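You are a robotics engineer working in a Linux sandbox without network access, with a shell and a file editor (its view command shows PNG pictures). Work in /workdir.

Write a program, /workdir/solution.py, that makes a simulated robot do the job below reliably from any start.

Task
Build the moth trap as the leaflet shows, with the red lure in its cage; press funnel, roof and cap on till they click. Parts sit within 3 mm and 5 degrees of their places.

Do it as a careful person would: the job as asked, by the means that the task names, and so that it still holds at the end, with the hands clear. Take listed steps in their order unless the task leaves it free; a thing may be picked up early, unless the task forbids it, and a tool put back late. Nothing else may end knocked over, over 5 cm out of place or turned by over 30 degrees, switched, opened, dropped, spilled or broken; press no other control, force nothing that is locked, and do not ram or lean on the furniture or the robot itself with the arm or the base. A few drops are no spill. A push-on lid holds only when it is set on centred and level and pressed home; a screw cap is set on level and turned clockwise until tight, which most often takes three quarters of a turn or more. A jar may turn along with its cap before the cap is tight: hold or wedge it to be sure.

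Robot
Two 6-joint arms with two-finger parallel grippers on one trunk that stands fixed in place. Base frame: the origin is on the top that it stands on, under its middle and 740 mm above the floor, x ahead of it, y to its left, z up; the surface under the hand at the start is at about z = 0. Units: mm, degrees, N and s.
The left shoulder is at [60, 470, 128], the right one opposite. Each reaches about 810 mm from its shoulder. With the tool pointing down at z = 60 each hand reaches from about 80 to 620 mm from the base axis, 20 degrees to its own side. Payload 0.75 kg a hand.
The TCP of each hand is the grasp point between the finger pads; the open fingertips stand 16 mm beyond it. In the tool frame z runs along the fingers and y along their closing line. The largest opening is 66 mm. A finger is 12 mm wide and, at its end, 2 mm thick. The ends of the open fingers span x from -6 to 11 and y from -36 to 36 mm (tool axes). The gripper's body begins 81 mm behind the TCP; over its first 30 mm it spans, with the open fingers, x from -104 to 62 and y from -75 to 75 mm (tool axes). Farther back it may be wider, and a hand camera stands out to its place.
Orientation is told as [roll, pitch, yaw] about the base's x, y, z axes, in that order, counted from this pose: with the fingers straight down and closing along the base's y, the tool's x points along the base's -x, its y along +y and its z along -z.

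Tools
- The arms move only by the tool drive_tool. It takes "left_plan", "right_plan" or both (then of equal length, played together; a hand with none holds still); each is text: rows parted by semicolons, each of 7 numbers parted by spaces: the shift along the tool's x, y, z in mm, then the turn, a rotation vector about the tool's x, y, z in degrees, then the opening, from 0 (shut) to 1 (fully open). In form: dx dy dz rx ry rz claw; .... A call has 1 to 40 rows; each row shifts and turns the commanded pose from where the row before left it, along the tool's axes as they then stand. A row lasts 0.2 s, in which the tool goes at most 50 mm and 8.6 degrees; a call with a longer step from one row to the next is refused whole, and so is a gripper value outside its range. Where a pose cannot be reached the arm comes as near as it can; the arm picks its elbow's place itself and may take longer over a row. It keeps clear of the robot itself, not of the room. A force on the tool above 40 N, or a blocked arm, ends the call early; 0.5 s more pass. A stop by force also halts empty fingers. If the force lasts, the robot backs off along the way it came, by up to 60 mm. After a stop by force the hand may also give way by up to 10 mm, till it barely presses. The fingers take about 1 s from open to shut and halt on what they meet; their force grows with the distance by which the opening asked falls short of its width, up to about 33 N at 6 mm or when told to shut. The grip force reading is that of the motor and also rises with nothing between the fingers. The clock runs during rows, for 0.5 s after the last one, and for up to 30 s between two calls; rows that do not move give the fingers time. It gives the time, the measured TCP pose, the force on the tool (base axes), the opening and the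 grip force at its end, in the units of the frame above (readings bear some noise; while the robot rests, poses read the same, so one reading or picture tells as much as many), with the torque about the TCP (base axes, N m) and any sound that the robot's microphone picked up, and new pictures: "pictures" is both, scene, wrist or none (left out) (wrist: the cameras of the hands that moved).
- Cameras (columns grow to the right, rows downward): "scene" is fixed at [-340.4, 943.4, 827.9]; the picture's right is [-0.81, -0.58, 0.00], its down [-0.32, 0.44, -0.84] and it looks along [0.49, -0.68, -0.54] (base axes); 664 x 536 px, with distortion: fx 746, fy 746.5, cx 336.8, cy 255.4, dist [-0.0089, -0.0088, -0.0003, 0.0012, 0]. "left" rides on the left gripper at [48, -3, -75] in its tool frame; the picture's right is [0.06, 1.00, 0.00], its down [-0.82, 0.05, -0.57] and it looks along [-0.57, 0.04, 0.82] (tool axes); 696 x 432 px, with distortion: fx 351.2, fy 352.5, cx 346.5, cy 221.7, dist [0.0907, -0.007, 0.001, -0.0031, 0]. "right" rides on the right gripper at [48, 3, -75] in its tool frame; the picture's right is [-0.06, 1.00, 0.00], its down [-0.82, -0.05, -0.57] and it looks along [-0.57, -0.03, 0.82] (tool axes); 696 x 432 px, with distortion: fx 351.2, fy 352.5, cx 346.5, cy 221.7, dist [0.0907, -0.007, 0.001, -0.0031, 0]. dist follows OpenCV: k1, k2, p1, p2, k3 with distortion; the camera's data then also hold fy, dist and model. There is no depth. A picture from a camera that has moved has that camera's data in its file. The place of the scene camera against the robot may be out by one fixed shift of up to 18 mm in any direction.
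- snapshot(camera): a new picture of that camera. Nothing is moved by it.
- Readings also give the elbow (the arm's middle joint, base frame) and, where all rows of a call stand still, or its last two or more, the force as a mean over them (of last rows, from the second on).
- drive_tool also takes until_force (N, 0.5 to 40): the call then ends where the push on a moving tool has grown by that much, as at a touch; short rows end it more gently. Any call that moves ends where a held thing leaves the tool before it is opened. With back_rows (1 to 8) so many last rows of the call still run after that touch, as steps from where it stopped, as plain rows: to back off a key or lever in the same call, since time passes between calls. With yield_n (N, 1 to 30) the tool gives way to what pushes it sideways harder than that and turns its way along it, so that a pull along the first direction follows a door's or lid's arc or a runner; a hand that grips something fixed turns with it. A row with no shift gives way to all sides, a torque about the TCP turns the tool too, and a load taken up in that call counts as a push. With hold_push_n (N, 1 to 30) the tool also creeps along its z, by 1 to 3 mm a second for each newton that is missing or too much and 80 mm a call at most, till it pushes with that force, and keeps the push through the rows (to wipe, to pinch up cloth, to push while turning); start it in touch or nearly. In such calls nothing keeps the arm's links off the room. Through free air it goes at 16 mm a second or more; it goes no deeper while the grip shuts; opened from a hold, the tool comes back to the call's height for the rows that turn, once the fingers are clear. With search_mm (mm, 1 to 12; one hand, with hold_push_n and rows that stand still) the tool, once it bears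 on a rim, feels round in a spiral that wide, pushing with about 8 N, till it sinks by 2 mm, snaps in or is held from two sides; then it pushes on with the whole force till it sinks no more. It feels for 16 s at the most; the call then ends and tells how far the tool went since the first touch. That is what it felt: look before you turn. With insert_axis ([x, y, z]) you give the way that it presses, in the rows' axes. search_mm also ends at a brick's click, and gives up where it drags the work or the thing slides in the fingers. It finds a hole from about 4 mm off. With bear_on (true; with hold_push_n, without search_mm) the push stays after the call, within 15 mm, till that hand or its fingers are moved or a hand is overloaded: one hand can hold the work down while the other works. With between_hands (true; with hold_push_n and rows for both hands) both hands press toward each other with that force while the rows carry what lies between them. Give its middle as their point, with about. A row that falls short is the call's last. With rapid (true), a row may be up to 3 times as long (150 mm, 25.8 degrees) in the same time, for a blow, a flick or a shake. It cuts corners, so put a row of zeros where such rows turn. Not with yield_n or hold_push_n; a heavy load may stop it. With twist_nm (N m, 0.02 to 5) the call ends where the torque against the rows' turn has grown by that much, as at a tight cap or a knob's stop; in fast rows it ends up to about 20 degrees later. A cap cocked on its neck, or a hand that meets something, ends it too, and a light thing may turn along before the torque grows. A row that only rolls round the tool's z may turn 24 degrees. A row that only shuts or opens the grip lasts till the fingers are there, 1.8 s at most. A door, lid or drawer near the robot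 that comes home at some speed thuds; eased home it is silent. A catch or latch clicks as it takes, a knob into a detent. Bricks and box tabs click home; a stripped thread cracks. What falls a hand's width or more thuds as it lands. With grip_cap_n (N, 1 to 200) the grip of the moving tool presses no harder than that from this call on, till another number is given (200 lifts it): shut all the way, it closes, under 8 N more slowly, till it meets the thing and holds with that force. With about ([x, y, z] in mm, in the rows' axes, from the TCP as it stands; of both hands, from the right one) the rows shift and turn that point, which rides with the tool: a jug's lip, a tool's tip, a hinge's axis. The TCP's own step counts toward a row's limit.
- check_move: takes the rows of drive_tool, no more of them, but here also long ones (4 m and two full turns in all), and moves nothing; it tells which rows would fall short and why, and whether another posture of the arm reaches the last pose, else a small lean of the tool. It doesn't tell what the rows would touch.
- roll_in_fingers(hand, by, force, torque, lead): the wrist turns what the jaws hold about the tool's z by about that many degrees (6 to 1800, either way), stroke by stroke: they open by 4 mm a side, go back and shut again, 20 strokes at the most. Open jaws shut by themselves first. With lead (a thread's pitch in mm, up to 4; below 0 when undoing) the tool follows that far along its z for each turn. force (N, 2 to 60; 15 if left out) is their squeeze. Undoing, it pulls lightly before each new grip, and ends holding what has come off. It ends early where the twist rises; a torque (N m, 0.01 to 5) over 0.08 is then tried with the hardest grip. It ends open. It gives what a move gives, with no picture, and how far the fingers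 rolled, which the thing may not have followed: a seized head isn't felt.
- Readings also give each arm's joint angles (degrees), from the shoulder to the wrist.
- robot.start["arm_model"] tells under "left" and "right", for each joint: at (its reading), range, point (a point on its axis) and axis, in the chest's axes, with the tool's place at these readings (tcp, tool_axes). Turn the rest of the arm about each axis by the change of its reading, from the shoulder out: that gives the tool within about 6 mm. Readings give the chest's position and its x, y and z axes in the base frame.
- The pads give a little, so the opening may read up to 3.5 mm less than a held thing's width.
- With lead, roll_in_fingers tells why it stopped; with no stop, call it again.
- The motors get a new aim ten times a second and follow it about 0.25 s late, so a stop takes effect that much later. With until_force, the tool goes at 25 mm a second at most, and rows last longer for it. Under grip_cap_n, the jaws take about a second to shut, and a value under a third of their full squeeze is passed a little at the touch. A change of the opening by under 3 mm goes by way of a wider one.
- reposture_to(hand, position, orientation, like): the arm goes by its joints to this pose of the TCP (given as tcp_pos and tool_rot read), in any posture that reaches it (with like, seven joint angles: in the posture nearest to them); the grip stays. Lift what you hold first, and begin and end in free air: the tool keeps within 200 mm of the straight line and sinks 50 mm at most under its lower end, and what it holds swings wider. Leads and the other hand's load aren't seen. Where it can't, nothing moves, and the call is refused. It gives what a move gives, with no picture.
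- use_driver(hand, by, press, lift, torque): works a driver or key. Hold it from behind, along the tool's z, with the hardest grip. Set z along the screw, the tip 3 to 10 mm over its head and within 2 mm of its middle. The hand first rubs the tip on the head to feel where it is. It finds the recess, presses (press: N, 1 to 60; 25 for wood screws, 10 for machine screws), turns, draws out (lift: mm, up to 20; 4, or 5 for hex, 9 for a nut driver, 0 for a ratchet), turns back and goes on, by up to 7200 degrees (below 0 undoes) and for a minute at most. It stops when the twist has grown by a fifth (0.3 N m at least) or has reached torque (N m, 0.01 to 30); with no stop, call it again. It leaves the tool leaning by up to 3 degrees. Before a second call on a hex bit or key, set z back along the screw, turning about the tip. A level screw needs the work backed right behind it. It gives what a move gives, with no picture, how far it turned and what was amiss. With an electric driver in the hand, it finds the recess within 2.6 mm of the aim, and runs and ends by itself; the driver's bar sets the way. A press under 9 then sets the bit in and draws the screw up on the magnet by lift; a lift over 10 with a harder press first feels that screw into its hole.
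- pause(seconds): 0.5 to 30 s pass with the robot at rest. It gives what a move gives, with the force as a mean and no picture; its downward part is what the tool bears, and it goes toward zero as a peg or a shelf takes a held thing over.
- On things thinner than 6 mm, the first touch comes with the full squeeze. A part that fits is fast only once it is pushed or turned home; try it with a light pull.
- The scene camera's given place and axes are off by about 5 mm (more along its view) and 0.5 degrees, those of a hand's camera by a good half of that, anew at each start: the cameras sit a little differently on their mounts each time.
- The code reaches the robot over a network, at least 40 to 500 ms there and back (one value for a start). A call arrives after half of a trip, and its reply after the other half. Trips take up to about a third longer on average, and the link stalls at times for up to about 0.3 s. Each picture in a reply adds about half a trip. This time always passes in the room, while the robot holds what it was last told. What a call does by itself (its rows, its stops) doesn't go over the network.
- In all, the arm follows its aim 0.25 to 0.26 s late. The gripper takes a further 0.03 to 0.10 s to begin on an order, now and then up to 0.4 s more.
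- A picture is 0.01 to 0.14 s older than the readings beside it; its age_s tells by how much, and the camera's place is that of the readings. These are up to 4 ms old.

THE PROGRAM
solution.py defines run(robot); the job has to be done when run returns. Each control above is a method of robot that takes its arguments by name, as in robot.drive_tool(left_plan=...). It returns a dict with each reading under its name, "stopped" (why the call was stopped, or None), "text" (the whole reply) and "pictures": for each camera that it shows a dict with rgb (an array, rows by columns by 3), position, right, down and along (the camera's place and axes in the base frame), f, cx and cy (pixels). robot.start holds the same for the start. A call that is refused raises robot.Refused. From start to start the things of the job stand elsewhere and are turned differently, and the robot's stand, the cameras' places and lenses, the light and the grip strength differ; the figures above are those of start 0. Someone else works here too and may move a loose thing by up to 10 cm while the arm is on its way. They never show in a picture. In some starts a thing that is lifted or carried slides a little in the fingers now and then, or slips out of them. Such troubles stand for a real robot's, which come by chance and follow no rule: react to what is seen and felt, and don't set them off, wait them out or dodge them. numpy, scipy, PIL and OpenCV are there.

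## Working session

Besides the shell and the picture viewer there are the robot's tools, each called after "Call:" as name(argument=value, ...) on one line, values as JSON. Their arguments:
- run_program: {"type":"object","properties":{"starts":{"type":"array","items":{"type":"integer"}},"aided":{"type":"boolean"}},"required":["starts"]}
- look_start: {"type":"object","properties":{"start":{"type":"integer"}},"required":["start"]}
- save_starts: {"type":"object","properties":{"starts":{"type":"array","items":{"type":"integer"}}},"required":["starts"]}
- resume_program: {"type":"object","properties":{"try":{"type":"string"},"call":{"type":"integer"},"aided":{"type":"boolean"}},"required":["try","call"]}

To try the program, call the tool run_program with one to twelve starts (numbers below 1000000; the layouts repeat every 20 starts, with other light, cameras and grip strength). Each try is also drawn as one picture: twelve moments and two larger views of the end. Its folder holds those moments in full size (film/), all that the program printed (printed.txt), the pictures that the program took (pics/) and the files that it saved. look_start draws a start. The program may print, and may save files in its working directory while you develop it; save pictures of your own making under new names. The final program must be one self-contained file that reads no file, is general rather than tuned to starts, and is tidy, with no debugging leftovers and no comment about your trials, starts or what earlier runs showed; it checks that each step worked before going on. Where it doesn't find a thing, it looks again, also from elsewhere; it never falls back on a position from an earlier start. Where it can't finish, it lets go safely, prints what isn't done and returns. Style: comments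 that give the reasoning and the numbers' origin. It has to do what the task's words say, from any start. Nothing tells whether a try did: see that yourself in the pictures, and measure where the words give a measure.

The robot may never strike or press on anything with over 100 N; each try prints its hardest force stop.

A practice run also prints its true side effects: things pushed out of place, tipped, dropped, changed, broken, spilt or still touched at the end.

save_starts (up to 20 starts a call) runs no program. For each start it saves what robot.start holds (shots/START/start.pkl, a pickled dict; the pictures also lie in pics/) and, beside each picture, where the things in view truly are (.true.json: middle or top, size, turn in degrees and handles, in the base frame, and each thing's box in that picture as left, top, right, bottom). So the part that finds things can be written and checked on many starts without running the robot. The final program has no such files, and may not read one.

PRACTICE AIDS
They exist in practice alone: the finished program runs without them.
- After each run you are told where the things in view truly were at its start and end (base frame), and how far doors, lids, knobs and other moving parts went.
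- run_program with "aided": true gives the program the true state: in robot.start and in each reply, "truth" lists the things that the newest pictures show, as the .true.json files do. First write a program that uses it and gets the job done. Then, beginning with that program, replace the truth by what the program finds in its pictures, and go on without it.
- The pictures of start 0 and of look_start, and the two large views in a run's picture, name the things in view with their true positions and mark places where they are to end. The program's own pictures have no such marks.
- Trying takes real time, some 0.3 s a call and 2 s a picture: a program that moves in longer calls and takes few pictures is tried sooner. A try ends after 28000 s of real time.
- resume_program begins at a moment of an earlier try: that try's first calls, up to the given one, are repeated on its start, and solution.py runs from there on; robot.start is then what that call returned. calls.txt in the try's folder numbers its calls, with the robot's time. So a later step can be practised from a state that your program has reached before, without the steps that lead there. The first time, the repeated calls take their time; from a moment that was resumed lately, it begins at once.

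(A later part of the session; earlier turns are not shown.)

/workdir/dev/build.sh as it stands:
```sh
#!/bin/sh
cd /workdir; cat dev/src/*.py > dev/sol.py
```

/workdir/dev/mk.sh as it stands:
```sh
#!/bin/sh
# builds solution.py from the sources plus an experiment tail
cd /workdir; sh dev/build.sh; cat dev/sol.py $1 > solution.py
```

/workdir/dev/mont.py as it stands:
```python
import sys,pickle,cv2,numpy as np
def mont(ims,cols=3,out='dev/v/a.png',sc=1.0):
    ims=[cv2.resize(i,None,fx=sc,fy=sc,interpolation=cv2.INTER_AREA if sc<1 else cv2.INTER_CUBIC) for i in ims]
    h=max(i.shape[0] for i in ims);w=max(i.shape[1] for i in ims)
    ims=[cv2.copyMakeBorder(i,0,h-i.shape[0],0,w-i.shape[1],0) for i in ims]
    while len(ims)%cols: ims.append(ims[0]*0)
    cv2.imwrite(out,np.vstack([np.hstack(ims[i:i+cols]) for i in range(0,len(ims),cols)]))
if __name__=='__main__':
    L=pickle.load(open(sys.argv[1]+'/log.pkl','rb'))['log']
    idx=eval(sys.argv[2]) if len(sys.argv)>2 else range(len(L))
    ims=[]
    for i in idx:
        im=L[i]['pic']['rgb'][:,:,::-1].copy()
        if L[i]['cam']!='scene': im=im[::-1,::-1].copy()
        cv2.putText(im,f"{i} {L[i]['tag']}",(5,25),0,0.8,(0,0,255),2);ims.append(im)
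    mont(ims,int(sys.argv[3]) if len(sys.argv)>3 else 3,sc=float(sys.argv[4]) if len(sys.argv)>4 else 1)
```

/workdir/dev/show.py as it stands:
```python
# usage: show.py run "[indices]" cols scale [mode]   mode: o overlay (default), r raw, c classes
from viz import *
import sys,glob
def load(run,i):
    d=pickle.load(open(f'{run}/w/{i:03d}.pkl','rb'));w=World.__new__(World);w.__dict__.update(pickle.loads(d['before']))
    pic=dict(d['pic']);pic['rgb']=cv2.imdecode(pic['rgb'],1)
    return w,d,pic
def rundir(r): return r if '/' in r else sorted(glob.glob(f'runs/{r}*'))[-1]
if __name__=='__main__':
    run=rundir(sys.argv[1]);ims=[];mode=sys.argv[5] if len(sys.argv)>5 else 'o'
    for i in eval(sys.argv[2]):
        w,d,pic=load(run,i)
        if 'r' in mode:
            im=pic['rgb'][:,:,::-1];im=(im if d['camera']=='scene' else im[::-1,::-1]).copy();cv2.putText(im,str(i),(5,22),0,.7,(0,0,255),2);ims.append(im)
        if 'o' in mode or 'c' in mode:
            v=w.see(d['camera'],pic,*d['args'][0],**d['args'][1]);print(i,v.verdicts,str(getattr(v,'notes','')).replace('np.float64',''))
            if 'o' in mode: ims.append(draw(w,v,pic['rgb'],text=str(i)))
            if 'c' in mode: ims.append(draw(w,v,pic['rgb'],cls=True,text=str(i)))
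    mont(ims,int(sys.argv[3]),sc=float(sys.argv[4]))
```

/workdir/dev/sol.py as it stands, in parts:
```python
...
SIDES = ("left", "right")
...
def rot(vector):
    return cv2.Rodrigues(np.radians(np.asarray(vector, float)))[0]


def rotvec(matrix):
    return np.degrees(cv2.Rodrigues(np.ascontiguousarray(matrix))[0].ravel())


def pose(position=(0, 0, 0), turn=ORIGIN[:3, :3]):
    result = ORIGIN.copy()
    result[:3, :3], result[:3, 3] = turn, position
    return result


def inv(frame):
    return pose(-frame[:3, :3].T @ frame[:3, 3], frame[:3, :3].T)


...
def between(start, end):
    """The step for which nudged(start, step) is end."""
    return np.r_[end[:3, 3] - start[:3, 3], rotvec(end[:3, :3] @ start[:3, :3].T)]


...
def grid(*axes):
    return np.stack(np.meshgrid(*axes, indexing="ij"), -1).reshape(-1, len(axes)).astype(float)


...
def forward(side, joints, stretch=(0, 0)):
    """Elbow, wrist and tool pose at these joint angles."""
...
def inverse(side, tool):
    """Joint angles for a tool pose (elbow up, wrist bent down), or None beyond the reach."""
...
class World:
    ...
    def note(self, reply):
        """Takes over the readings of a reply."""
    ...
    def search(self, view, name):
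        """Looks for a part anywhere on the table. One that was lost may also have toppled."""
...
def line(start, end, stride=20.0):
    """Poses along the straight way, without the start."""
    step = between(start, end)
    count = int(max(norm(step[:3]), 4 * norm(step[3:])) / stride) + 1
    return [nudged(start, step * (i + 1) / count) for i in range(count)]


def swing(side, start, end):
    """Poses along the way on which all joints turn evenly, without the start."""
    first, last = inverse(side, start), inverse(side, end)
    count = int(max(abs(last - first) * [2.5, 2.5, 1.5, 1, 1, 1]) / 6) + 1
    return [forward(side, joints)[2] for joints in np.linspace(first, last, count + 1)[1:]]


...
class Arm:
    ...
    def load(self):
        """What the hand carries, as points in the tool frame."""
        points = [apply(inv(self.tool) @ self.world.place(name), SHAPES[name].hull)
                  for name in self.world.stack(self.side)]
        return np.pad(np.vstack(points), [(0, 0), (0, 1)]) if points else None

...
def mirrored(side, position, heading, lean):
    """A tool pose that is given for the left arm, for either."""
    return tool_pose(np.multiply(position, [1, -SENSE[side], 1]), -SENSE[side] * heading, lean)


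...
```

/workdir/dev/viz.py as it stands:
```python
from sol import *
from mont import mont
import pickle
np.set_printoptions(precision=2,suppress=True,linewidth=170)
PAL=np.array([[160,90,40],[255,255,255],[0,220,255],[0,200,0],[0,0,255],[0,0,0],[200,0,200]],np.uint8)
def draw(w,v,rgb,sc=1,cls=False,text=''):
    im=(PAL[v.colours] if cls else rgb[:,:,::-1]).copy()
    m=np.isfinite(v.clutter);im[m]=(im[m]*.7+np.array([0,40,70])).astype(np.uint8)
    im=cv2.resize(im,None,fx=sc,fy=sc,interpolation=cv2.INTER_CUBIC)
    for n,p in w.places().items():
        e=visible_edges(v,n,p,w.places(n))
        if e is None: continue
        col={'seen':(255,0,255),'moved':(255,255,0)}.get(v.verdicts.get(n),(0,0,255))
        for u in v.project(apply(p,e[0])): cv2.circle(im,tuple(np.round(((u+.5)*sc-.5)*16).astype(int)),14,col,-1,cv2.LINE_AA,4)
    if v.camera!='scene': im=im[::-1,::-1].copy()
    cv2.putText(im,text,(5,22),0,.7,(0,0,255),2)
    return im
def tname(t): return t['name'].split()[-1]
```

```bash
cd /workdir; sed -n '/^c2[2-9] /p;/^c3[0-5] /p' runs/013_start1/moves.txt | cut -c1-130; echo; for s in 3 8 9; do grep -v '^  #' runs/013_start$s/log.txt | grep -B9 -m1 'not be lined' | cut -c1-120; done
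```

```text
c22 t73 r 3 [ 0.8 -1.6 -5.9] at [465.1  36.7 147.2] [ -0.6 -30.4  53.2] F [4.2 5.8 1. ] g 66.1 0.0  
c23 t74 r 2 [ 0.1 -2.3 -3.4] at [464.7  33.9 137.4] [ -0.5 -30.5  53.1] F [4.7 6.  0.3] g 66.1 0.1  
c25 t76 r 3 [ 0.9  0.3 -5.9] at [466.5  34.4 132.2] [ -0.6 -31.3  52.9] F [5.  5.1 1. ] g 66.1 0.0  
c26 t77 r 2 [-0.3 -0.2 -6. ] at [466.1  33.9 126.6] [ -0.6 -31.2  52.8] F [4.5 7.4 0.9] g 66.1 0.0  
c27 t78 r 2 [-0.   0.2 -6. ] at [466.5  34.3 123. ] [ -0.6 -31.4  52.8] F [ 3.7  5.3 -0.1] g 66.1 0.0  
c28 t80 r 2 [-0.3 -0.1 -5.3] at [466.3  33.7 118.4] [ -0.4 -31.4  52.3] F [4.5 4.8 0.1] g 66.1 0.0  
c29 t81 r 2 [-0.1  0.3 -3.8] at [466.6  34.1 117.2] [ -0.4 -31.7  52.2] F [4.5 4.1 0.5] g 66.1 0.2  
c30 t82 r 2 [-0.4 -0.  -3.4] at [465.8  34.  112.8] [ -0.5 -31.6  52.7] F [4.  5.  0.1] g 66.1 0.1  
c31 t83 r 2 [ 0.2  0.1 -1.9] at [465.2  33.1 112.5] [ -0.4 -31.3  52.7] F [-1.3 -1.5 -0.6] g 66.1 0.1  
c32 t84 r 2 [ 0.6  0.7 -1.8] at [465.4  33.5 113. ] [ -0.4 -31.4  52.6] F [ 0.3 -0.9 -1.3] g 66.1 0.1  
c33 t85 r 2 [ 0.5  0.4 -2. ] at [465.8  33.9 113.6] [ -0.4 -31.6  52.6] F [-0.4  0.3  0.3] g 66.1 0.1  
c34 t86 r 2 [ 0.2  0.1 -2.2] at [466.1  34.2 114. ] [ -0.4 -31.8  52.6] F [-1.  -1.7 -0.1] g 66.1 0.2  
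c35 t88 r 6 [-0.7  0.3 64.4] at [466.2  33.9 180. ] [ -0.7 -32.   52.8] F [-4.1 -4.9 -1.1] g 66.1 0.1  

   doubt 0.39 [  22.     0.6   32.2  -37.5 -136.8   14. ]
   doubt 0.4 [  21.6    0.1   33.2  -37.5 -136.8   13.8]
   again False [ 0.  -0.7  0.5 -0.   0.2  0.6] 10.1
   doubt 0.47 [  25.3    0.2   37.9  -41.1 -136.2   14.8]
   doubt 0.45 [  25.6    0.    38.4  -41.2 -135.9   14.8]
   again False [-0.  -0.9  0.5  0.2  0.1  0.5] 10.4
   doubt 0.39 [  25.6   -0.1   38.7  -41.2 -135.9   14.8]
   doubt 0.44 [  25.6   -0.    38.5  -41.2 -135.8   14.8]
   again False [-0.2  0.2 -0.1  0.  -0.  -0.1] 10.4
Trouble: the roof could not be lined up with its seat.
   doubt 0.32 [  16.     0.3   48.2   99.5 -129.7  -18. ]
   doubt 0.29 [  16.     0.3   48.1  100.  -129.5  -17.3]
   again False [-0.2  0.3 -0.1 -0.4 -0.3  0.3] 11.7
   doubt 0.31 [  16.2    0.3   48.   100.4 -129.   -18.3]
   doubt 0.29 [  16.2   -0.4   48.1   99.4 -130.2  -18.4]
   again False [-0.5 -0.   0.1 -0.2  0.4 -0.9] 10.6
   doubt 0.3 [  16.2    0.1   48.   101.7 -128.3  -18.8]
   doubt 0.29 [  16.1   -0.    48.3   98.1 -131.   -17.8]
   again False [-0.2 -0.   0.2 -0.2 -0.  -3.1] 10.6
Trouble: the cage could not be lined up with its seat.
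   doubt 0.3 [  16.2   -0.    47.4   76.8 -142.9  -14.4]
   doubt 0.27 [  16.2   -0.1   47.3   77.2 -142.8  -14.6]
   again False [-0.2  0.1 -0.1  0.   0.1  0.2] 10.1
   doubt 0.31 [  16.2    0.    47.5   76.1 -143.2  -14.3]
   doubt 0.27 [  16.1   -0.1   47.4   77.2 -142.8  -14.7]
   again False [ 0.1  0.2 -0.1  0.   0.2  0.9] 10.8
   doubt 0.31 [  16.1    0.    47.4   78.  -142.3  -14.3]
   doubt 0.27 [  16.2   -0.1   47.2   77.7 -142.6  -14.7]
   again False [ 0.   0.1 -0.2  0.1  0.3 -0.2] 10.7
Trouble: the cage could not be lined up with its seat.
```

```bash
cd /workdir; cat > dev/mv.py <<'E'
# mv.py run first last [side]: compact view of moves with the running lag (actual - commanded)
import re,sys,glob,numpy as np
def parse(run):
    out=[]
    for l in open(run+'/moves.txt'):
        v=[np.array(x.split(),float) for x in re.findall(r'\[([-\d. e+]*)\]',l)[:4]];w=l.split()
        g=re.search(r' g (\S+) (\S+) (.*)',l)
        out.append(dict(c=int(w[0][1:]),t=int(w[1][1:]),side=w[2],rows=int(w[3]),cmd=v[0],at=v[1],rot=v[2],F=v[3],gap=float(g[1]),rest=g[3].strip()))
    return out
if __name__=='__main__':
    run=sorted(glob.glob(f'runs/{sys.argv[1]}'))[-1];a,b=int(sys.argv[2]),int(sys.argv[3]);last={};lag={}
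    f=lambda v:' '.join(f'{x:5.1f}' for x in v)
    for m in parse(run):
        s=m['side']
        if a<=m['c']<=b and s in last and (len(sys.argv)<5 or s==sys.argv[4]):
            d=m['at']-last[s];lag[s]=(lag.get(s,0)+d-m['cmd']) if m['rows']<6 else np.zeros(3)
            print(f"c{m['c']} t{m['t']} {s}{m['rows']} cmd {f(m['cmd'])} got {f(d)} lag {f(lag[s])} z {m['at'][2]:.1f} F {f(m['F'])} g{m['gap']}",m['rest'])
        last[s]=m['at']
E
python3 dev/mv.py 013_start8 228 272; python3 dev/mv.py 013_start3 128 156 r
```

```text
c228 t448 r2 cmd  -0.4   0.9  -0.5 got   0.7   2.1  -0.2 lag   1.1   1.2   0.3 z 53.9 F   0.8   0.1   1.7 g66.0 
c229 t449 r2 cmd  -0.9  -0.5   0.0 got  -1.8   0.2  -0.4 lag   0.2   1.9  -0.1 z 53.5 F  -0.3  -0.8   0.6 g66.0 
c230 t450 r2 cmd   0.4  -0.7   0.0 got   0.4  -0.5  -0.2 lag   0.2   2.1  -0.3 z 53.3 F   0.9  -0.3  -0.2 g66.0 
c232 t453 r3 cmd   0.0   0.0   0.0 got  -0.4   0.0   0.0 lag  -0.2   2.1  -0.3 z 53.3 F  -0.1   1.3   1.2 g29.7 
c233 t454 r3 cmd   1.2   0.7  29.9 got   1.4  -2.4  24.6 lag  -0.0  -1.0  -5.6 z 77.9 F   0.3  -0.5  -2.6 g29.7 
c235 t462 r31 cmd  20.6 241.5 221.2 got  49.8 238.7 224.6 lag   0.0   0.0   0.0 z 302.5 F  -0.8  -5.8  -3.1 g29.7 
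c237 t472 l40 cmd -136.2 -110.7  12.4 got -132.3 -102.2   8.3 lag   0.0   0.0   0.0 z 343.6 F   0.3   2.1  -2.1 g65.7 
c238 t474 l7 cmd -11.2 -83.4  -0.4 got -12.0 -81.3   2.5 lag   0.0   0.0   0.0 z 346.1 F   0.5   2.2  -2.0 g65.7 
c240 t476 r3 cmd  -0.4   1.8  -5.8 got   0.5   2.4  -5.8 lag   0.9   0.6  -0.0 z 296.7 F  -0.1   3.8   2.5 g29.7 
c241 t477 r2 cmd  -0.7   0.3  -5.8 got   0.5   3.3 -14.6 lag   2.1   3.6  -8.8 z 282.1 F   1.9   6.3   3.1 g29.7 
c242 t478 r2 cmd  -1.0  -2.1  -1.5 got  -0.6  -3.1  -0.4 lag   2.5   2.6  -7.7 z 281.7 F   0.9   6.7   3.1 g29.7 
c243 t479 r2 cmd  -0.6   0.0  -3.0 got  -0.6   1.0  -2.5 lag   2.5   3.6  -7.2 z 279.2 F   1.1   6.4   3.1 g29.7 
c244 t480 r2 cmd  -0.1  -0.7  -2.1 got  -0.5  -1.6  -3.8 lag   2.1   2.7  -8.9 z 275.4 F   0.2   5.9   2.2 g29.7 
c245 t482 r2 cmd   0.2   0.4  -1.2 got  -0.4  -0.2  -0.5 lag   1.5   2.1  -8.2 z 274.9 F   0.7   6.2   2.7 g29.7 
c246 t483 r2 cmd   0.5   0.6  -1.1 got   0.1   0.2   0.3 lag   1.1   1.7  -6.8 z 275.2 F   0.3   2.8  -0.1 g29.7 
c247 t484 r2 cmd   0.4   0.4  -1.1 got   0.0   0.3   0.2 lag   0.7   1.6  -5.5 z 275.4 F   0.9   2.0   1.7 g29.7 
c248 t485 r2 cmd   0.4   0.2  -1.1 got  -0.3  -0.4   0.2 lag  -0.0   1.0  -4.2 z 275.6 F  -1.3  -3.8  -3.5 g29.7 
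c249 t486 r2 cmd   0.6   0.5  -1.2 got   2.4  -0.3   0.6 lag   1.8   0.2  -2.4 z 276.2 F  -0.7  -3.8  -1.5 g29.7 
c250 t487 r2 cmd  -1.1   0.7  -0.6 got  -0.9   0.0   0.0 lag   2.0  -0.5  -1.8 z 276.2 F  -0.8  -3.5  -1.8 g29.7 
c251 t488 r2 cmd  -0.4   0.7  -1.2 got  -0.1   0.1   0.1 lag   2.3  -1.1  -0.5 z 276.3 F  -0.8  -2.3  -2.3 g29.7 
c252 t489 r2 cmd  -0.4   0.6  -1.2 got  -1.6   0.7   0.1 lag   1.1  -1.0   0.8 z 276.4 F   0.9  -0.4   0.8 g29.7 
c253 t491 r3 cmd  -0.0   0.3  25.6 got   0.0   0.1  25.6 lag   1.1  -1.2   0.8 z 302.0 F  -0.6  -5.2  -4.3 g29.7 
c254 t492 r4 cmd   1.2   0.3  -6.5 got   0.7   1.4  -1.1 lag   0.6  -0.1   6.2 z 300.9 F   0.3   1.7   1.6 g29.7 
c256 t494 l4 cmd   0.9  -0.9  -2.1 got   1.7  -2.6   0.0 lag   0.8  -1.7   2.1 z 346.1 F  -1.2   0.0   0.3 g65.7 
c258 t496 r3 cmd   0.1  -0.7  -6.0 got   0.4   1.1 -17.7 lag   0.9   1.7  -5.5 z 283.2 F   1.7   5.7   3.4 g29.7 
c259 t498 r2 cmd  -0.0  -1.6  -3.4 got   1.0   0.3  -6.5 lag   1.9   3.6  -8.6 z 276.7 F   0.7   6.9   2.8 g29.7 
c260 t499 r2 cmd  -0.7  -1.8  -0.6 got  -0.4  -2.2  -0.4 lag   2.2   3.2  -8.4 z 276.3 F   1.4   7.1   3.6 g29.7 
c261 t500 r2 cmd  -0.4  -0.3  -1.2 got  -0.6  -0.1  -1.9 lag   2.0   3.4  -9.1 z 274.4 F   2.0   6.0   3.2 g29.7 
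c262 t501 r2 cmd  -0.0  -0.2  -1.1 got   0.1   0.0  -0.7 lag   2.1   3.6  -8.7 z 273.7 F   1.4   6.4   2.3 g29.7 
c263 t502 r2 cmd  -0.1  -0.2  -1.2 got  -0.3  -0.9  -1.8 lag   1.9   2.9  -9.3 z 271.9 F   1.6   5.8   2.2 g29.7 
c266 t505 r2 cmd  -0.3   0.7  -1.2 got  -0.8  -0.7   0.2 lag   1.4   1.5  -7.9 z 272.1 F   0.7  -1.6  -2.5 g29.7 
c267 t506 r2 cmd   0.3   1.2  -0.6 got  -0.4  -0.1   3.3 lag   0.7   0.2  -4.0 z 275.4 F   0.0  -3.9  -2.9 g29.7 
c268 t507 r2 cmd   0.5   1.3  -1.2 got   0.4   0.1   2.8 lag   0.6  -1.0  -0.0 z 278.2 F  -0.5  -5.1  -3.7 g29.7 
c269 t508 r2 cmd   0.3   1.2  -3.3 got   0.6   0.9  -0.9 lag   0.9  -1.3   2.4 z 277.3 F  -1.1  -2.1  -0.2 g29.7 
c270 t510 r3 cmd   0.0   0.4  26.1 got   0.0   1.0  24.6 lag   0.9  -0.7   0.9 z 301.9 F  -1.1  -5.4  -3.6 g29.7 
c271 t511 r4 cmd  -0.2  -0.1  -6.7 got   1.0   1.7  -8.7 lag   2.1   1.1  -1.1 z 293.2 F   0.3   3.2   2.8 g29.7 
c134 t250 r2 cmd   1.0   1.0  -0.8 got  -1.3  -1.9   5.4 lag  -2.3  -2.9   6.2 z 243.6 F  -0.1  -2.0  -1.3 g40.7 
c135 t251 r2 cmd   0.8   1.1  -0.8 got   0.1   0.1   0.3 lag  -3.0  -3.9   7.3 z 243.9 F  -0.1  -3.6  -2.2 g40.7 
c136 t252 r2 cmd   0.8   1.1  -0.9 got  -0.1   0.5   4.8 lag  -3.9  -4.5  13.0 z 248.7 F  -2.1  -4.8  -2.4 g40.7 
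c137 t253 r2 cmd   0.8   0.7  -3.4 got   1.2   0.4  -2.8 lag  -3.5  -4.8  13.6 z 245.9 F  -0.6  -4.7  -0.7 g40.7 
c138 t254 r2 cmd   0.0   0.4  -2.4 got  -0.3   0.4  -2.9 lag  -3.8  -4.8  13.1 z 243.0 F  -1.1  -5.3  -2.7 g40.7 
c139 t255 r2 cmd   0.3   0.2  -1.5 got   1.1   2.4   1.4 lag  -3.0  -2.6  16.0 z 244.4 F   1.4   0.7   0.7 g40.7 
c140 t256 r3 cmd  -0.7  -0.4  28.9 got  -1.6  -2.2  27.1 lag  -3.9  -4.4  14.2 z 271.5 F  -1.0  -6.8  -3.1 g40.7 
c141 t257 r4 cmd   0.1  -0.3  -6.2 got   2.2   1.4  -6.4 lag  -1.8  -2.7  14.0 z 265.1 F  -0.1   2.3   1.2 g40.7 
c149 t289 r3 cmd  -1.1  -1.3  -5.9 got  -0.8  -0.1 -10.5 lag  -1.5  -1.5   9.4 z 254.6 F   0.3   4.0   1.0 g40.7 
c150 t290 r2 cmd  -0.8  -1.0  -4.1 got   0.5   0.4 -13.3 lag  -0.2  -0.1   0.2 z 241.3 F   1.3   6.3   1.5 g40.7 
c151 t291 r2 cmd  -1.0  -1.1   0.0 got  -1.4  -1.1  -0.5 lag  -0.6  -0.1  -0.3 z 240.8 F   1.4   6.8   0.7 g40.7 
```

```bash
cd /workdir; cat > dev/x4.py <<'E'


def run(robot):
    import pickle
    w=World(robot.start);log=[];rng=np.random.default_rng(1)
    cmd={s:w.read[s].copy() for s in SIDES}
    def go(paths,tag,hold=1):
        plans={}
        n=max(len(p) for p in paths.values())+hold
        for s,p in paths.items():
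            rows=[]
            for aim in p:
                st=inv(cmd[s])@aim;r=np.round(np.r_[st[:3,3],rotvec(st[:3,:3])],3);rows.append(r);cmd[s]=cmd[s]@pose(r[:3],rot(r[3:]))
            rows+=[np.zeros(6)]*(n-len(rows))
            plans[s+'_plan']='; '.join(' '.join(f'{v:.3f}' for v in [*r,1]) for r in rows)
        r=robot.drive_tool(**plans);w.note(r)
        log.append(dict(tag=tag,t=r['time_s'],**{s:dict(cmd=cmd[s].copy(),read=w.read[s].copy(),j=w.joints[s].copy(),F=r[s+'_ft_force'],M=r[s+'_moment']) for s in SIDES}))
    for k,(p,h,l) in enumerate((([330,130,280],-50,25),([300,250,140],-40,20))):
        go({s:swing(s,cmd[s],mirrored(s,p,h,l)) for s in SIDES},'travel')
        q={s:inverse(s,cmd[s]) for s in SIDES}
        for d,n in ((.25,8),(-.25,14),(.25,12),(-.08,6)):
            for i in range(n):
                for s in SIDES: q[s]=q[s]+d*np.array([1,1,1,1.5,1.5,1.5])*[1,1,-1,1,1,1]
                go({s:[forward(s,q[s])[2]] for s in SIDES},'tri')
        go({s:[] for s in SIDES},'wait',hold=10)
        for i in range(10):
            for s in SIDES: q[s]=q[s]+rng.normal(size=6)*1.3
            go({s:line(cmd[s],forward(s,q[s])[2],6) for s in SIDES},'rand',hold=i%2)
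    pickle.dump(log,open('log.pkl','wb'))
E
sh dev/mk.sh dev/x4.py
```

```text
(no output)
```

Call:
run_program(starts=[8,9], aided=true)

```text
start 8: the program ran to its end; ended at 130 s after 104 calls; force stops 0; side effects: none; picture: runs/014_start8/film.png
truly, at the start (base frame, mm): trap pot middle [157.0, 47.0, 53.0], turned 106.0 degrees; lure cage middle [111.0, -193.0, 27.0], turned 136.0 degrees; moth lure middle [386.0, 93.0, 11.0], turned -18.0 degrees; trap funnel middle [219.0, 245.0, 44.0], turned -69.0 degrees; trap roof middle [303.0, -225.0, 20.0], turned -103.0 degrees; trap cap middle [286.0, 22.0, 13.0], turned 99.0 degrees; trap leaflet middle [546.0, 188.0, 133.0], turned -86.0 degrees
truly, at the end (base frame, mm): trap pot middle [157.0, 47.0, 53.0], turned 106.0 degrees; lure cage middle [111.0, -193.0, 27.0], turned 136.0 degrees; moth lure middle [386.0, 93.0, 11.0], turned -18.0 degrees; trap funnel middle [219.0, 245.0, 44.0], turned -69.0 degrees; trap roof middle [303.0, -225.0, 20.0], turned -103.0 degrees; trap cap middle [286.0, 22.0, 13.0], turned 99.0 degrees; trap leaflet middle [546.0, 188.0, 133.0], turned -86.0 degrees

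start 9: the program ran to its end; ended at 144 s after 104 calls; force stops 0; side effects: none; picture: runs/014_start9/film.png
truly, at the start (base frame, mm): trap pot middle [405.0, 82.0, 53.0], turned -109.0 degrees; lure cage middle [175.0, -187.0, 27.0], turned 36.0 degrees; moth lure middle [272.0, 33.0, 11.0], turned -96.0 degrees; trap funnel middle [297.0, 339.0, 44.0], turned 2.0 degrees; trap roof middle [466.0, -220.0, 20.0], turned -77.0 degrees; trap cap middle [379.0, -47.0, 13.0], turned 101.0 degrees; trap leaflet middle [609.0, 316.0, 133.0], turned -88.0 degrees
truly, at the end (base frame, mm): trap pot middle [405.0, 82.0, 53.0], turned -109.0 degrees; lure cage middle [175.0, -187.0, 27.0], turned 36.0 degrees; moth lure middle [272.0, 33.0, 11.0], turned -96.0 degrees; trap funnel middle [297.0, 339.0, 44.0], turned 2.0 degrees; trap roof middle [466.0, -220.0, 20.0], turned -77.0 degrees; trap cap middle [379.0, -47.0, 13.0], turned 101.0 degrees; trap leaflet middle [609.0, 316.0, 133.0], turned -88.0 degrees
```

```bash
cd /workdir; export OMP_NUM_THREADS=1; cat > dev/t15.py <<'E'
from viz import *
import matplotlib;matplotlib.use('Agg');import matplotlib.pyplot as plt
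fig,ax=plt.subplots(6,2,figsize=(14,9))
for c,run in enumerate(('014_start8','014_start9')):
    L=pickle.load(open(f'runs/{run}/log.pkl','rb'))
    for s,col in zip(SIDES,'br'):
        C=np.array([inverse(s,l[s]['cmd']) for l in L]);Q=np.array([inverse(s,l[s]['read']) for l in L]);J=np.array([l[s]['j'] for l in L])
        print(run,s,'joints-IK',(J-Q).mean(0),(J-Q).std(0),C[0],C[52])
        for j in range(6):
            ax[j,c].plot((Q-C)[:,j],col+'.-',lw=.7,ms=3);ax[j,c].plot(np.r_[0,-np.sign(np.diff(C[:,j]))*.1],'k',lw=.4);ax[j,c].grid(True)
plt.tight_layout();plt.savefig('dev/v/a.png',dpi=90)
E
python3 dev/t15.py
```

```text
Traceback (most recent call last):
  File "/workdir/dev/t15.py", line 2, in <module>
    import matplotlib;matplotlib.use('Agg');import matplotlib.pyplot as plt
    ^^^^^^^^^^^^^^^^^
ModuleNotFoundError: No module named 'matplotlib'
```

View /workdir/dev/v/a.png

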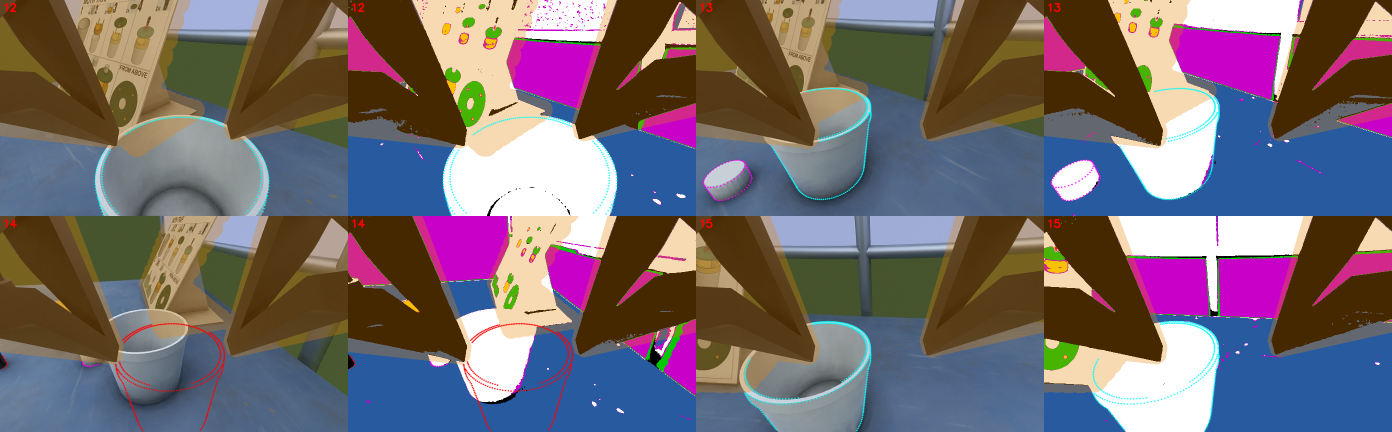

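```bash
cd /workdir; export OMP_NUM_THREADS=1; cat > dev/t15.py <<'E'
from viz import *
im=np.full((6*140,1300,3),255,np.uint8)
for c,run in enumerate(('014_start8','014_start9')):
    L=pickle.load(open(f'runs/{run}/log.pkl','rb'))
    for s,col in zip(SIDES,((255,0,0),(0,0,255))):
        C=np.array([inverse(s,l[s]['cmd']) for l in L]);Q=np.array([inverse(s,l[s]['read']) for l in L]);J=np.array([l[s]['j'] for l in L])
        print(run,s,'joints-IK',(J-Q).mean(0),(J-Q).std(0).max().round(2),C[0].round(),C[52].round())
        for j in range(6):
            P=lambda y:np.c_[c*650+10+6*np.arange(len(y)),j*140+70-50*y].astype(np.int32)
            for g in(-1,-.5,0,.5,1): cv2.polylines(im,[P(np.full(104,g))],False,(210,210,210) if g else (150,150,150))
            cv2.polylines(im,[P((Q-C)[:,j])],False,col,1,cv2.LINE_AA)
            for p in P((Q-C)[:,j]): cv2.circle(im,tuple(map(int,p)),1,col,-1)
            cv2.polylines(im,[P(np.r_[0,-np.sign(np.diff(C[:,j]))*.08])],False,(0,150,0))
cv2.imwrite('dev/v/a.png',im)
E
python3 dev/t15.py
```

```text
014_start8 left joints-IK [ 0.    0.12 -0.09 -0.    0.01 -0.04] 0.06 [52. -2. 86. -1. 71.  2.] [ 43. -16. 126.  -1.  50.   4.]
014_start8 right joints-IK [ 0.    0.12 -0.09  0.    0.02 -0.05] 0.08 [52. -2. 86. -1. 71.  2.] [ 43. -16. 126.  -1.  50.   4.]
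014_start9 left joints-IK [-0.    0.12 -0.09  0.01  0.01 -0.05] 0.07 [52. -2. 86. -1. 71.  2.] [ 43. -16. 126.  -1.  50.   4.]
014_start9 right joints-IK [-0.    0.12 -0.09  0.    0.01 -0.05] 0.07 [52. -2. 86. -1. 71.  2.] [ 43. -16. 126.  -1.  50.   4.]
```

View /workdir/dev/v/a.png

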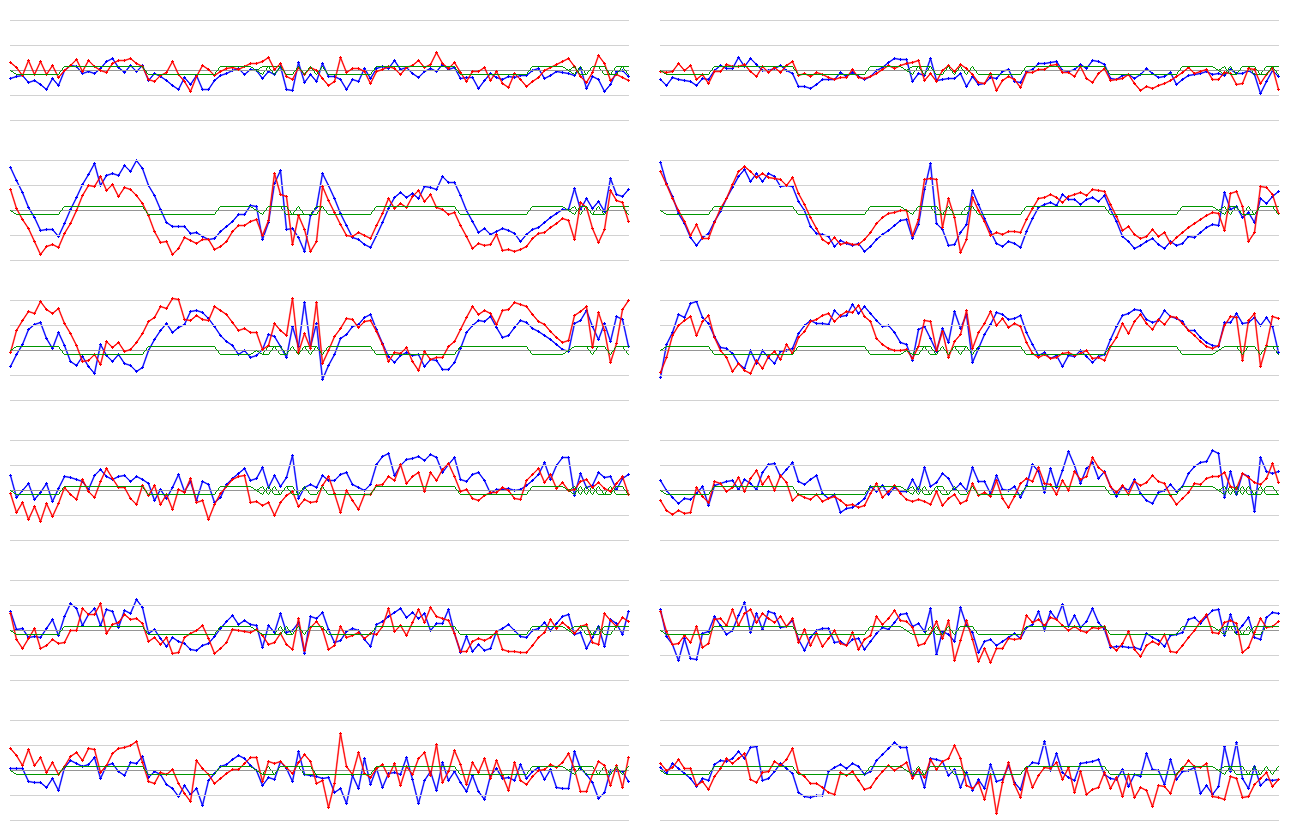

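```bash
cd /workdir; export OMP_NUM_THREADS=1; cat > dev/t16.py <<'E'
from viz import *
L=pickle.load(open(f'runs/014_start8/log.pkl','rb'));s='left'
C=np.array([inverse(s,l[s]['cmd']) for l in L]);Q=np.array([inverse(s,l[s]['read']) for l in L])
for i in list(range(14,23))+list(range(33,43)):
    print(i,L[i]['tag'][:4],'dC',round(C[i,1]-C[i-1,1],2),'dQ',Q[i]-Q[i-1],'dJ',L[i][s]['j']-L[i-1][s]['j'],'dP',(L[i][s]['read']-L[i-1][s]['read'])[:3,3].round(1))
# torque against error
def jac(s,q):
    T=forward(s,q)[2];return np.array([between(T,forward(s,q+.01*e)[2])/.01 for e in np.eye(6)]).T
for run in('014_start8','014_start9'):
  L=pickle.load(open(f'runs/{run}/log.pkl','rb'))
  for s in SIDES:
    C=np.array([inverse(s,l[s]['cmd']) for l in L]);Q=np.array([inverse(s,l[s]['read']) for l in L])
    T=np.array([jac(s,q).T@np.r_[np.array(l[s]['F'])*1e-3*57.3,l[s]['M']] for q,l in zip(Q,L)])
    out=[]
    for j in range(6):
        p=np.polyfit((Q-C)[:,j],T[:,j],1);out.append(f'k{p[0]:.2f} o{p[1]:.2f} r{np.std(np.polyval(p,(Q-C)[:,j])-T[:,j]):.2f} T{np.percentile(T[:,j],4):.2f}..{np.percentile(T[:,j],96):.2f}')
    print(s,' | '.join(out))
E
python3 dev/t16.py
```

```text
14 tri dC -0.25 dQ [-0.29 -0.04  0.09 -0.1  -0.24 -0.24] dJ [-0.4  0.   0.1  0.  -0.2 -0.4] dP [2.3 1.2 0. ]
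15 tri dC -0.25 dQ [-0.14 -0.68  0.83 -0.26 -0.72 -0.79] dJ [-0.1 -0.7  0.8 -0.3 -0.7 -0.7] dP [0.5 2.5 0.7]
16 tri dC -0.25 dQ [-0.11 -0.06  0.04 -0.5  -0.06 -0.12] dJ [-0.1  0.   0.1 -0.4 -0.1 -0.2] dP [1.9 1.6 0.3]
17 tri dC -0.25 dQ [-0.2  -0.21  0.13 -0.43 -0.41 -0.32] dJ [-0.2 -0.3  0.1 -0.5 -0.4 -0.3] dP [2.6 1.5 1.3]
18 tri dC -0.25 dQ [-0.43 -0.3   0.39 -0.33 -0.69 -0.54] dJ [-0.4 -0.2  0.4 -0.4 -0.7 -0.5] dP [3.6 2.4 0.7]
19 tri dC -0.25 dQ [-0.34 -0.04  0.07 -0.35 -0.04 -0.46] dJ [-0.4 -0.1  0.  -0.3  0.  -0.4] dP [ 2.8  2.5 -0.1]
20 tri dC -0.25 dQ [-0.12 -0.37  0.21 -0.5  -0.45 -0.11] dJ [-0.1 -0.4  0.3 -0.5 -0.5 -0.2] dP [1.9 1.7 2.1]
21 tri dC -0.25 dQ [-0.36 -0.04  0.11 -0.28 -0.09 -0.4 ] dJ [-0.4  0.   0.1 -0.2 -0.1 -0.4] dP [ 2.7  2.4 -0.3]
22 tri dC -0.25 dQ [-0.14 -0.41  0.33 -0.43 -0.53 -0.22] dJ [-0.1 -0.4  0.4 -0.5 -0.6 -0.2] dP [1.7 1.8 1.8]
33 tri dC 0.25 dQ [ 0.25  0.2  -0.38  0.31  0.42  0.88] dJ [ 0.3  0.3 -0.3  0.3  0.4  0.9] dP [-2.2 -1.9  0.4]
34 tri dC 0.25 dQ [ 0.42  0.26 -0.4   0.02  0.52  0.5 ] dJ [ 0.4  0.2 -0.4  0.1  0.5  0.4] dP [-2.6 -2.   0. ]
35 tri dC -0.08 dQ [ 0.03  0.08 -0.11 -0.01  0.03  0.03] dJ [ 0.   0.1 -0.2  0.   0.1  0. ] dP [ 0.1 -0.4  0.1]
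36 tri dC -0.08 dQ [-0.05  0.01 -0.03  0.12  0.01 -0.08] dJ [0. 0. 0. 0. 0. 0.] dP [ 0.  -0.1  0.1]
37 tri dC -0.08 dQ [-0.01  0.01 -0.01  0.01  0.   -0.01] dJ [ 0.   0.  -0.1  0.   0.   0. ] dP [0.1 0.  0. ]
38 tri dC -0.08 dQ [-0.03  0.07 -0.08 -0.01 -0.29 -0.04] dJ [ 0.   0.   0.1  0.  -0.3  0. ] dP [ 1.  -0.9  0.4]
39 tri dC -0.08 dQ [-0.21 -0.08  0.14 -0.02 -0.06 -0.19] dJ [-0.3  0.   0.   0.  -0.1 -0.2] dP [ 1.1  1.3 -0.3]
40 tri dC -0.08 dQ [ 0.02  0.09 -0.04 -0.38 -0.2  -0.25] dJ [ 0.   0.   0.1 -0.3 -0.3 -0.3] dP [ 1.5 -0.1 -0.1]
41 wait dC 0.0 dQ [-0.01 -0.01  0.03  0.05 -0.02 -0.11] dJ [ 0.1  0.   0.  -0.1  0.1  0. ] dP [-0.1  0.  -0.1]
42 rand dC 1.07 dQ [ 0.29  0.41  0.54 -1.48  0.74  0.28] dJ [ 0.2  0.5  0.5 -1.3  0.8  0.1] dP [ 0.5  3.9 -7.7]
left k0.15 o0.05 r0.20 T-0.30..0.38 | k-0.08 o0.15 r0.30 T-0.42..0.71 | k1.75 o-0.21 r0.48 T-1.14..1.31 | k0.09 o-0.02 r0.09 T-0.18..0.16 | k-0.88 o0.03 r0.36 T-0.78..0.60 | k0.02 o-0.00 r0.03 T-0.05..0.04
right k0.38 o-0.00 r0.19 T-0.37..0.33 | k-0.08 o0.08 r0.30 T-0.35..0.68 | k1.84 o-0.65 r0.50 T-1.32..1.25 | k0.02 o-0.00 r0.09 T-0.16..0.14 | k-0.86 o-0.03 r0.43 T-0.82..0.72 | k0.03 o-0.00 r0.02 T-0.04..0.04
left k0.00 o-0.01 r0.21 T-0.40..0.33 | k-0.19 o0.15 r0.31 T-0.38..0.72 | k2.38 o-0.64 r0.48 T-1.40..1.37 | k0.11 o-0.03 r0.10 T-0.18..0.17 | k-0.75 o0.01 r0.49 T-0.88..0.71 | k0.03 o-0.00 r0.02 T-0.05..0.04
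right k0.20 o0.01 r0.21 T-0.37..0.34 | k-0.25 o0.11 r0.29 T-0.53..0.62 | k2.10 o-0.44 r0.47 T-1.35..1.24 | k0.14 o-0.01 r0.10 T-0.21..0.14 | k-0.65 o-0.04 r0.44 T-0.71..0.68 | k0.03 o0.00 r0.02 T-0.04..0.04
```

```bash
cd /workdir; export OMP_NUM_THREADS=1; sed -n '/STEP roof/,$p' runs/013_start5/log.txt | grep -v 'funnel:s.*cap\|^STEP' | sed 's/ \(pot\|funnel\|cap\|lure\|cage\):[^ ]*//g' | cut -c1-130 | head -40; grep -B12 -m1 slipped runs/013_start7/log.txt | sed 's/ \(pot\|cap\|lure\|cage\):[^ ]*//g'| cut -c1-140; python3 dev/mv.py 013_start7 252 263 r; grep -h 'down\|pressed' runs/013_start{1,6,10}/log.txt | tr -s ' ' | tr '\n' ';'
```

```text
   plan roof (0.6, 'right', 20, 0, 66.0)
  #39 c173 t340 right roof:s(6,3,-0)
  #40 c183 t352 right roof:s(6,3,-0)
  #41 c193 t364 right roof:s(6,3,-0)
  #42 c196 t368 right roof:s(4,3,0)
! c197 t373 stopped in row 17 (right hand): the held thing left the tool thud right [322.1, -200.7, 291.3] 0.0
Trouble: the roof slipped out of the fingers.
  #43 c200 t376 right
   plan roof (0.8, 'right', 20, 0, 66.0)
  #45 c204 t388 right roof:s(6,3,0)
  #46 c213 t398 right roof:s(6,3,0)
  #47 c227 t415 right roof:s(6,4,0)
Trouble: the roof slipped out of the fingers.
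  #48 c232 t423 right roof:m(6,4,0)
   plan roof (1.0, 'right', 20, 0, 66.0)
  #49 c234 t426 right roof:s(6,3,-0)
  #50 c245 t439 right roof:s(6,3,-0)
  #51 c258 t455 right roof:s(6,3,-0)
! c260 t460 stopped in row 4 (right hand): the held thing left the tool None right [316.4, -252.3, 60.2] 0.1
Trouble: the roof slipped out of the fingers.
  #52 c263 t464 right roof:m(6,3,-0)
   plan roof (1.0, 'right', 20, 0, 66.0)
  #53 c265 t467 right roof:s(6,3,-0)
  #54 c276 t480 right roof:s(6,3,-0)
  #55 c286 t492 right roof:s(6,3,-0)
  #56 c289 t497 right roof:s(5,3,-1)
  leaflet [513.  325.1   0. ] -93.33333333333333
  end: 57 pictures, 536 s real, 56 s cpu
   doubt 0.39 [  16.3    0.3   34.7  -39.1 -145.2   10.9]
  #54 c233 t389 right roof:s(-3,1,-0)
  #55 c234 t389 left funnel:s(-3,0,-0) roof:s(-3,1,-0)
  #56 c236 t398 left funnel:s(-3,0,-0) roof:s(-3,1,0)
   doubt 0.38 [  16.2    0.3   34.8  -39.1 -145.2   10.8]
   again False [-0.1  0.2  0.1 -0.   0.  -0.4] 12.4
  #57 c243 t406 right roof:s(-4,1,0)
  #58 c245 t409 left funnel:s(-3,0,-0) roof:s(-4,0,-0)
  #59 c247 t418 left funnel:m(-4,-0,0) roof:s(-4,1,-0)
  #60 c249 t422 left funnel:m(-3,-1,0) roof:s(-4,1,0)
   doubt 0.59 [  16.3    0.3   34.8  -39.2 -145.1   10.8]
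   again True [ 0.8 -1.5  0.1  0.5  0.1  0.1] 9.9
Trouble: the roof slipped out of the fingers.
c252 t426 r2 cmd   0.6  -1.0  -0.6 got   1.1   0.0  -0.3 lag   0.5   1.0   0.3 z 238.6 F   2.5   7.1   1.7 g40.7 
c253 t427 r2 cmd  -0.2  -1.0  -0.6 got  -0.8  -1.5  -0.4 lag  -0.1   0.5   0.5 z 238.2 F   2.4   7.3   0.8 g40.7 
c254 t428 r2 cmd   0.4   0.1  -1.2 got   0.2   0.4   0.4 lag  -0.3   0.8   2.1 z 238.6 F   2.6   6.2   1.4 g40.7 
c255 t429 r2 cmd   0.2  -0.2  -1.3 got   0.2  -0.2   0.1 lag  -0.3   0.8   3.5 z 238.7 F   1.9   5.0   1.2 g40.7 
c256 t430 r2 cmd   0.1  -0.1  -1.3 got   0.9  -1.3  -0.3 lag   0.5  -0.4   4.5 z 238.4 F   1.2   2.4   0.0 g40.7 
c257 t432 r2 cmd  -0.5   0.9  -0.6 got   0.0   0.0   0.1 lag   1.0  -1.3   5.2 z 238.5 F   0.0   2.2   0.5 g40.7 
c258 t432 r2 cmd  -0.5   0.9  -0.6 got   0.1  -0.8  -0.6 lag   1.6  -3.0   5.2 z 237.9 F  -2.0  -1.7  -3.5 g40.7 
c259 t434 r2 cmd  -0.6   1.4  -0.5 got  -1.3   0.8   0.6 lag   0.9  -3.6   6.3 z 238.5 F   0.7   0.7  -0.9 g40.7 
c260 t435 r2 cmd   0.3   0.9  -1.2 got   0.1   0.2   0.2 lag   0.7  -4.3   7.7 z 238.7 F   0.0  -0.6  -0.4 g40.7 
c261 t436 r2 cmd   0.2   0.7  -1.3 got  -0.3   0.5   0.6 lag   0.2  -4.5   9.6 z 239.3 F  -2.6  -3.8  -2.7 g40.7 
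c262 t437 r3 cmd  -0.4  -0.2  24.9 got  -0.5  -0.4  28.5 lag   0.1  -4.7  13.2 z 267.8 F  -2.9  -4.7  -2.8 g40.5 
c263 t439 r4 cmd   0.9   0.9 -10.0 got   0.4   2.5  -7.0 lag  -0.4  -3.1  16.2 z 260.8 F  -0.1  -1.4  -0.6 g33.0 
 down False 8.3 10.1 1.7 ; down True 2.4 4.8 0.5 ; pressed 1.6 7.5 2.5 snap; down True 3.5 7.3 -0.7 ; pressed 0.4 11.2 10.1 snap; down False 15.4 10.4 0.8 ;Trouble: the lure can't be put down there.;Trouble: the lure can't be put down there.;Trouble: the lure can't be put down there.;Trouble: the lure can't be put down there.;Trouble: the lure can't be put down there.;Trouble: the lure can't be put down there.; down False 4.5 10.6 0.8 ; pressed 0.3 13.8 7.9 snap; down True 2.9 5.7 0.5 ; pressed -0.5 11.9 5.3 snap; down True 9.5 0 1.7 ; down True 45.4 0.4 0.7 ; down True 2.8 5.7 0.6 ; pressed 0.0 16.0 10.0 snap; down False 11.3 11.7 -0.3 ; down True 2.8 5.0 0.7 ; pressed 1.2 13.5 -0.7 snap; down False 13.2 10.0 1.0 ; down True 3.3 3.8 0.6 ; pressed 0.3 7.9 8.6 snap; down False 39.8 10.7 5.6 ; down False 14.1 10.4 0.5 ; down True 45.3 8.4 1.0 ; down True 2.6 3.5 1.7 ; pressed 1.6 24.6 4.6 ; down False 19.6 11.0 -0.1 ; down True 2.3 8.8 1.3 ; pressed 1.5 24.6 7.7 ; down True 1.5 0.7 0.3 ; pressed -0.1 20.3 10.4 snap;
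```

```bash
cd /workdir; export OMP_NUM_THREADS=1; for r in "193 197" "227 230" "258 260" "286 290"; do python3 dev/mv.py 013_start5 $r r | cut -c1-12,56-140; done; grep -h '^c\(19[45]\|22[89]\|259\|28[78]\) ' runs/013_start5/moves.txt | sed 's/.* g //'; python3 dev/zoom.py 013_start5 "[(41,'roof'),(42,'roof'),(47,'roof'),(51,'roof'),(56,'roof'),(48,'roof')]" 3 440 r
```

```text
c194 t366 r32 lag   0.0  -0.2  -0.2 z 36.7 F  -1.1  -0.4   5.3 g40.6 
c195 t368 r47 lag  -3.8  -3.4  -9.0 z 59.4 F  -0.2   0.5  -3.0 g40.4 
c197 t373 r3.9 lag   0.0   0.0   0.0 z 291.3 F   2.1   1.4   1.6 g0.0 thud
c228 t418 r32 lag   0.0  -0.3  -0.2 z 37.6 F  -0.9  -0.2   3.5 g40.5 
c229 t419 r37 lag  -3.3  -3.8  -8.3 z 59.3 F   0.0   0.3  -1.8 g33.0 
c230 t421 r30 lag  -3.2  -3.6  -7.3 z 60.3 F   0.4   0.1  -1.8 g66.0 
c259 t457 r37 lag   0.0   0.5  -0.7 z 35.6 F   0.2  -0.1   0.6 g41.1 
c260 t460 r46 lag  -2.1  -1.4  -6.5 z 60.2 F   1.0   0.6   0.0 g0.1 
c287 t495 r35 lag  -0.2   0.1  -0.5 z 37.7 F   0.0  -1.0   3.4 g41.0 
c288 t497 r46 lag  -4.9  -4.1  -9.7 z 63.3 F  -0.6   1.1  -3.4 g41.0 
c290 t504 r33.0 lag   0.0   0.0   0.0 z 256.3 F   1.9   3.6   0.8 g41.0 
40.6 32.9  
40.4 32.8  
40.5 33.1  
33.0 0.1  
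41.1 32.4  
41.0 33.3  
41.0 32.9  
41 roof seen [0.68 0.98 0.   1.  ] [('roof', (0.68), (0.97), (0.03), (0.97), (2.4))]
42 roof seen [0.65 0.99 0.   0.99] [('roof', (0.64), (0.97), (0.01), (0.67), (17.4))]
47 roof seen [0.69 0.98 0.   1.  ] [('roof', (0.69), (0.97), (0.03), (0.98), (0.9))]
51 roof seen [0.68 0.98 0.   0.99] [('roof', (0.67), (0.97), (0.09), (0.94), (1.0))]
56 roof seen [0.63 0.98 0.01 0.99] [('roof', (0.64), (0.98), (0.01), (0.94), (0.2))]
48 roof moved [0.72 0.99 0.02 0.97] [('roof', (0.73), (0.98), (0.02), (0.93), (0.6)), ('roof', (0.73), (0.98), (0.01), (0.93), (0.3))]
```

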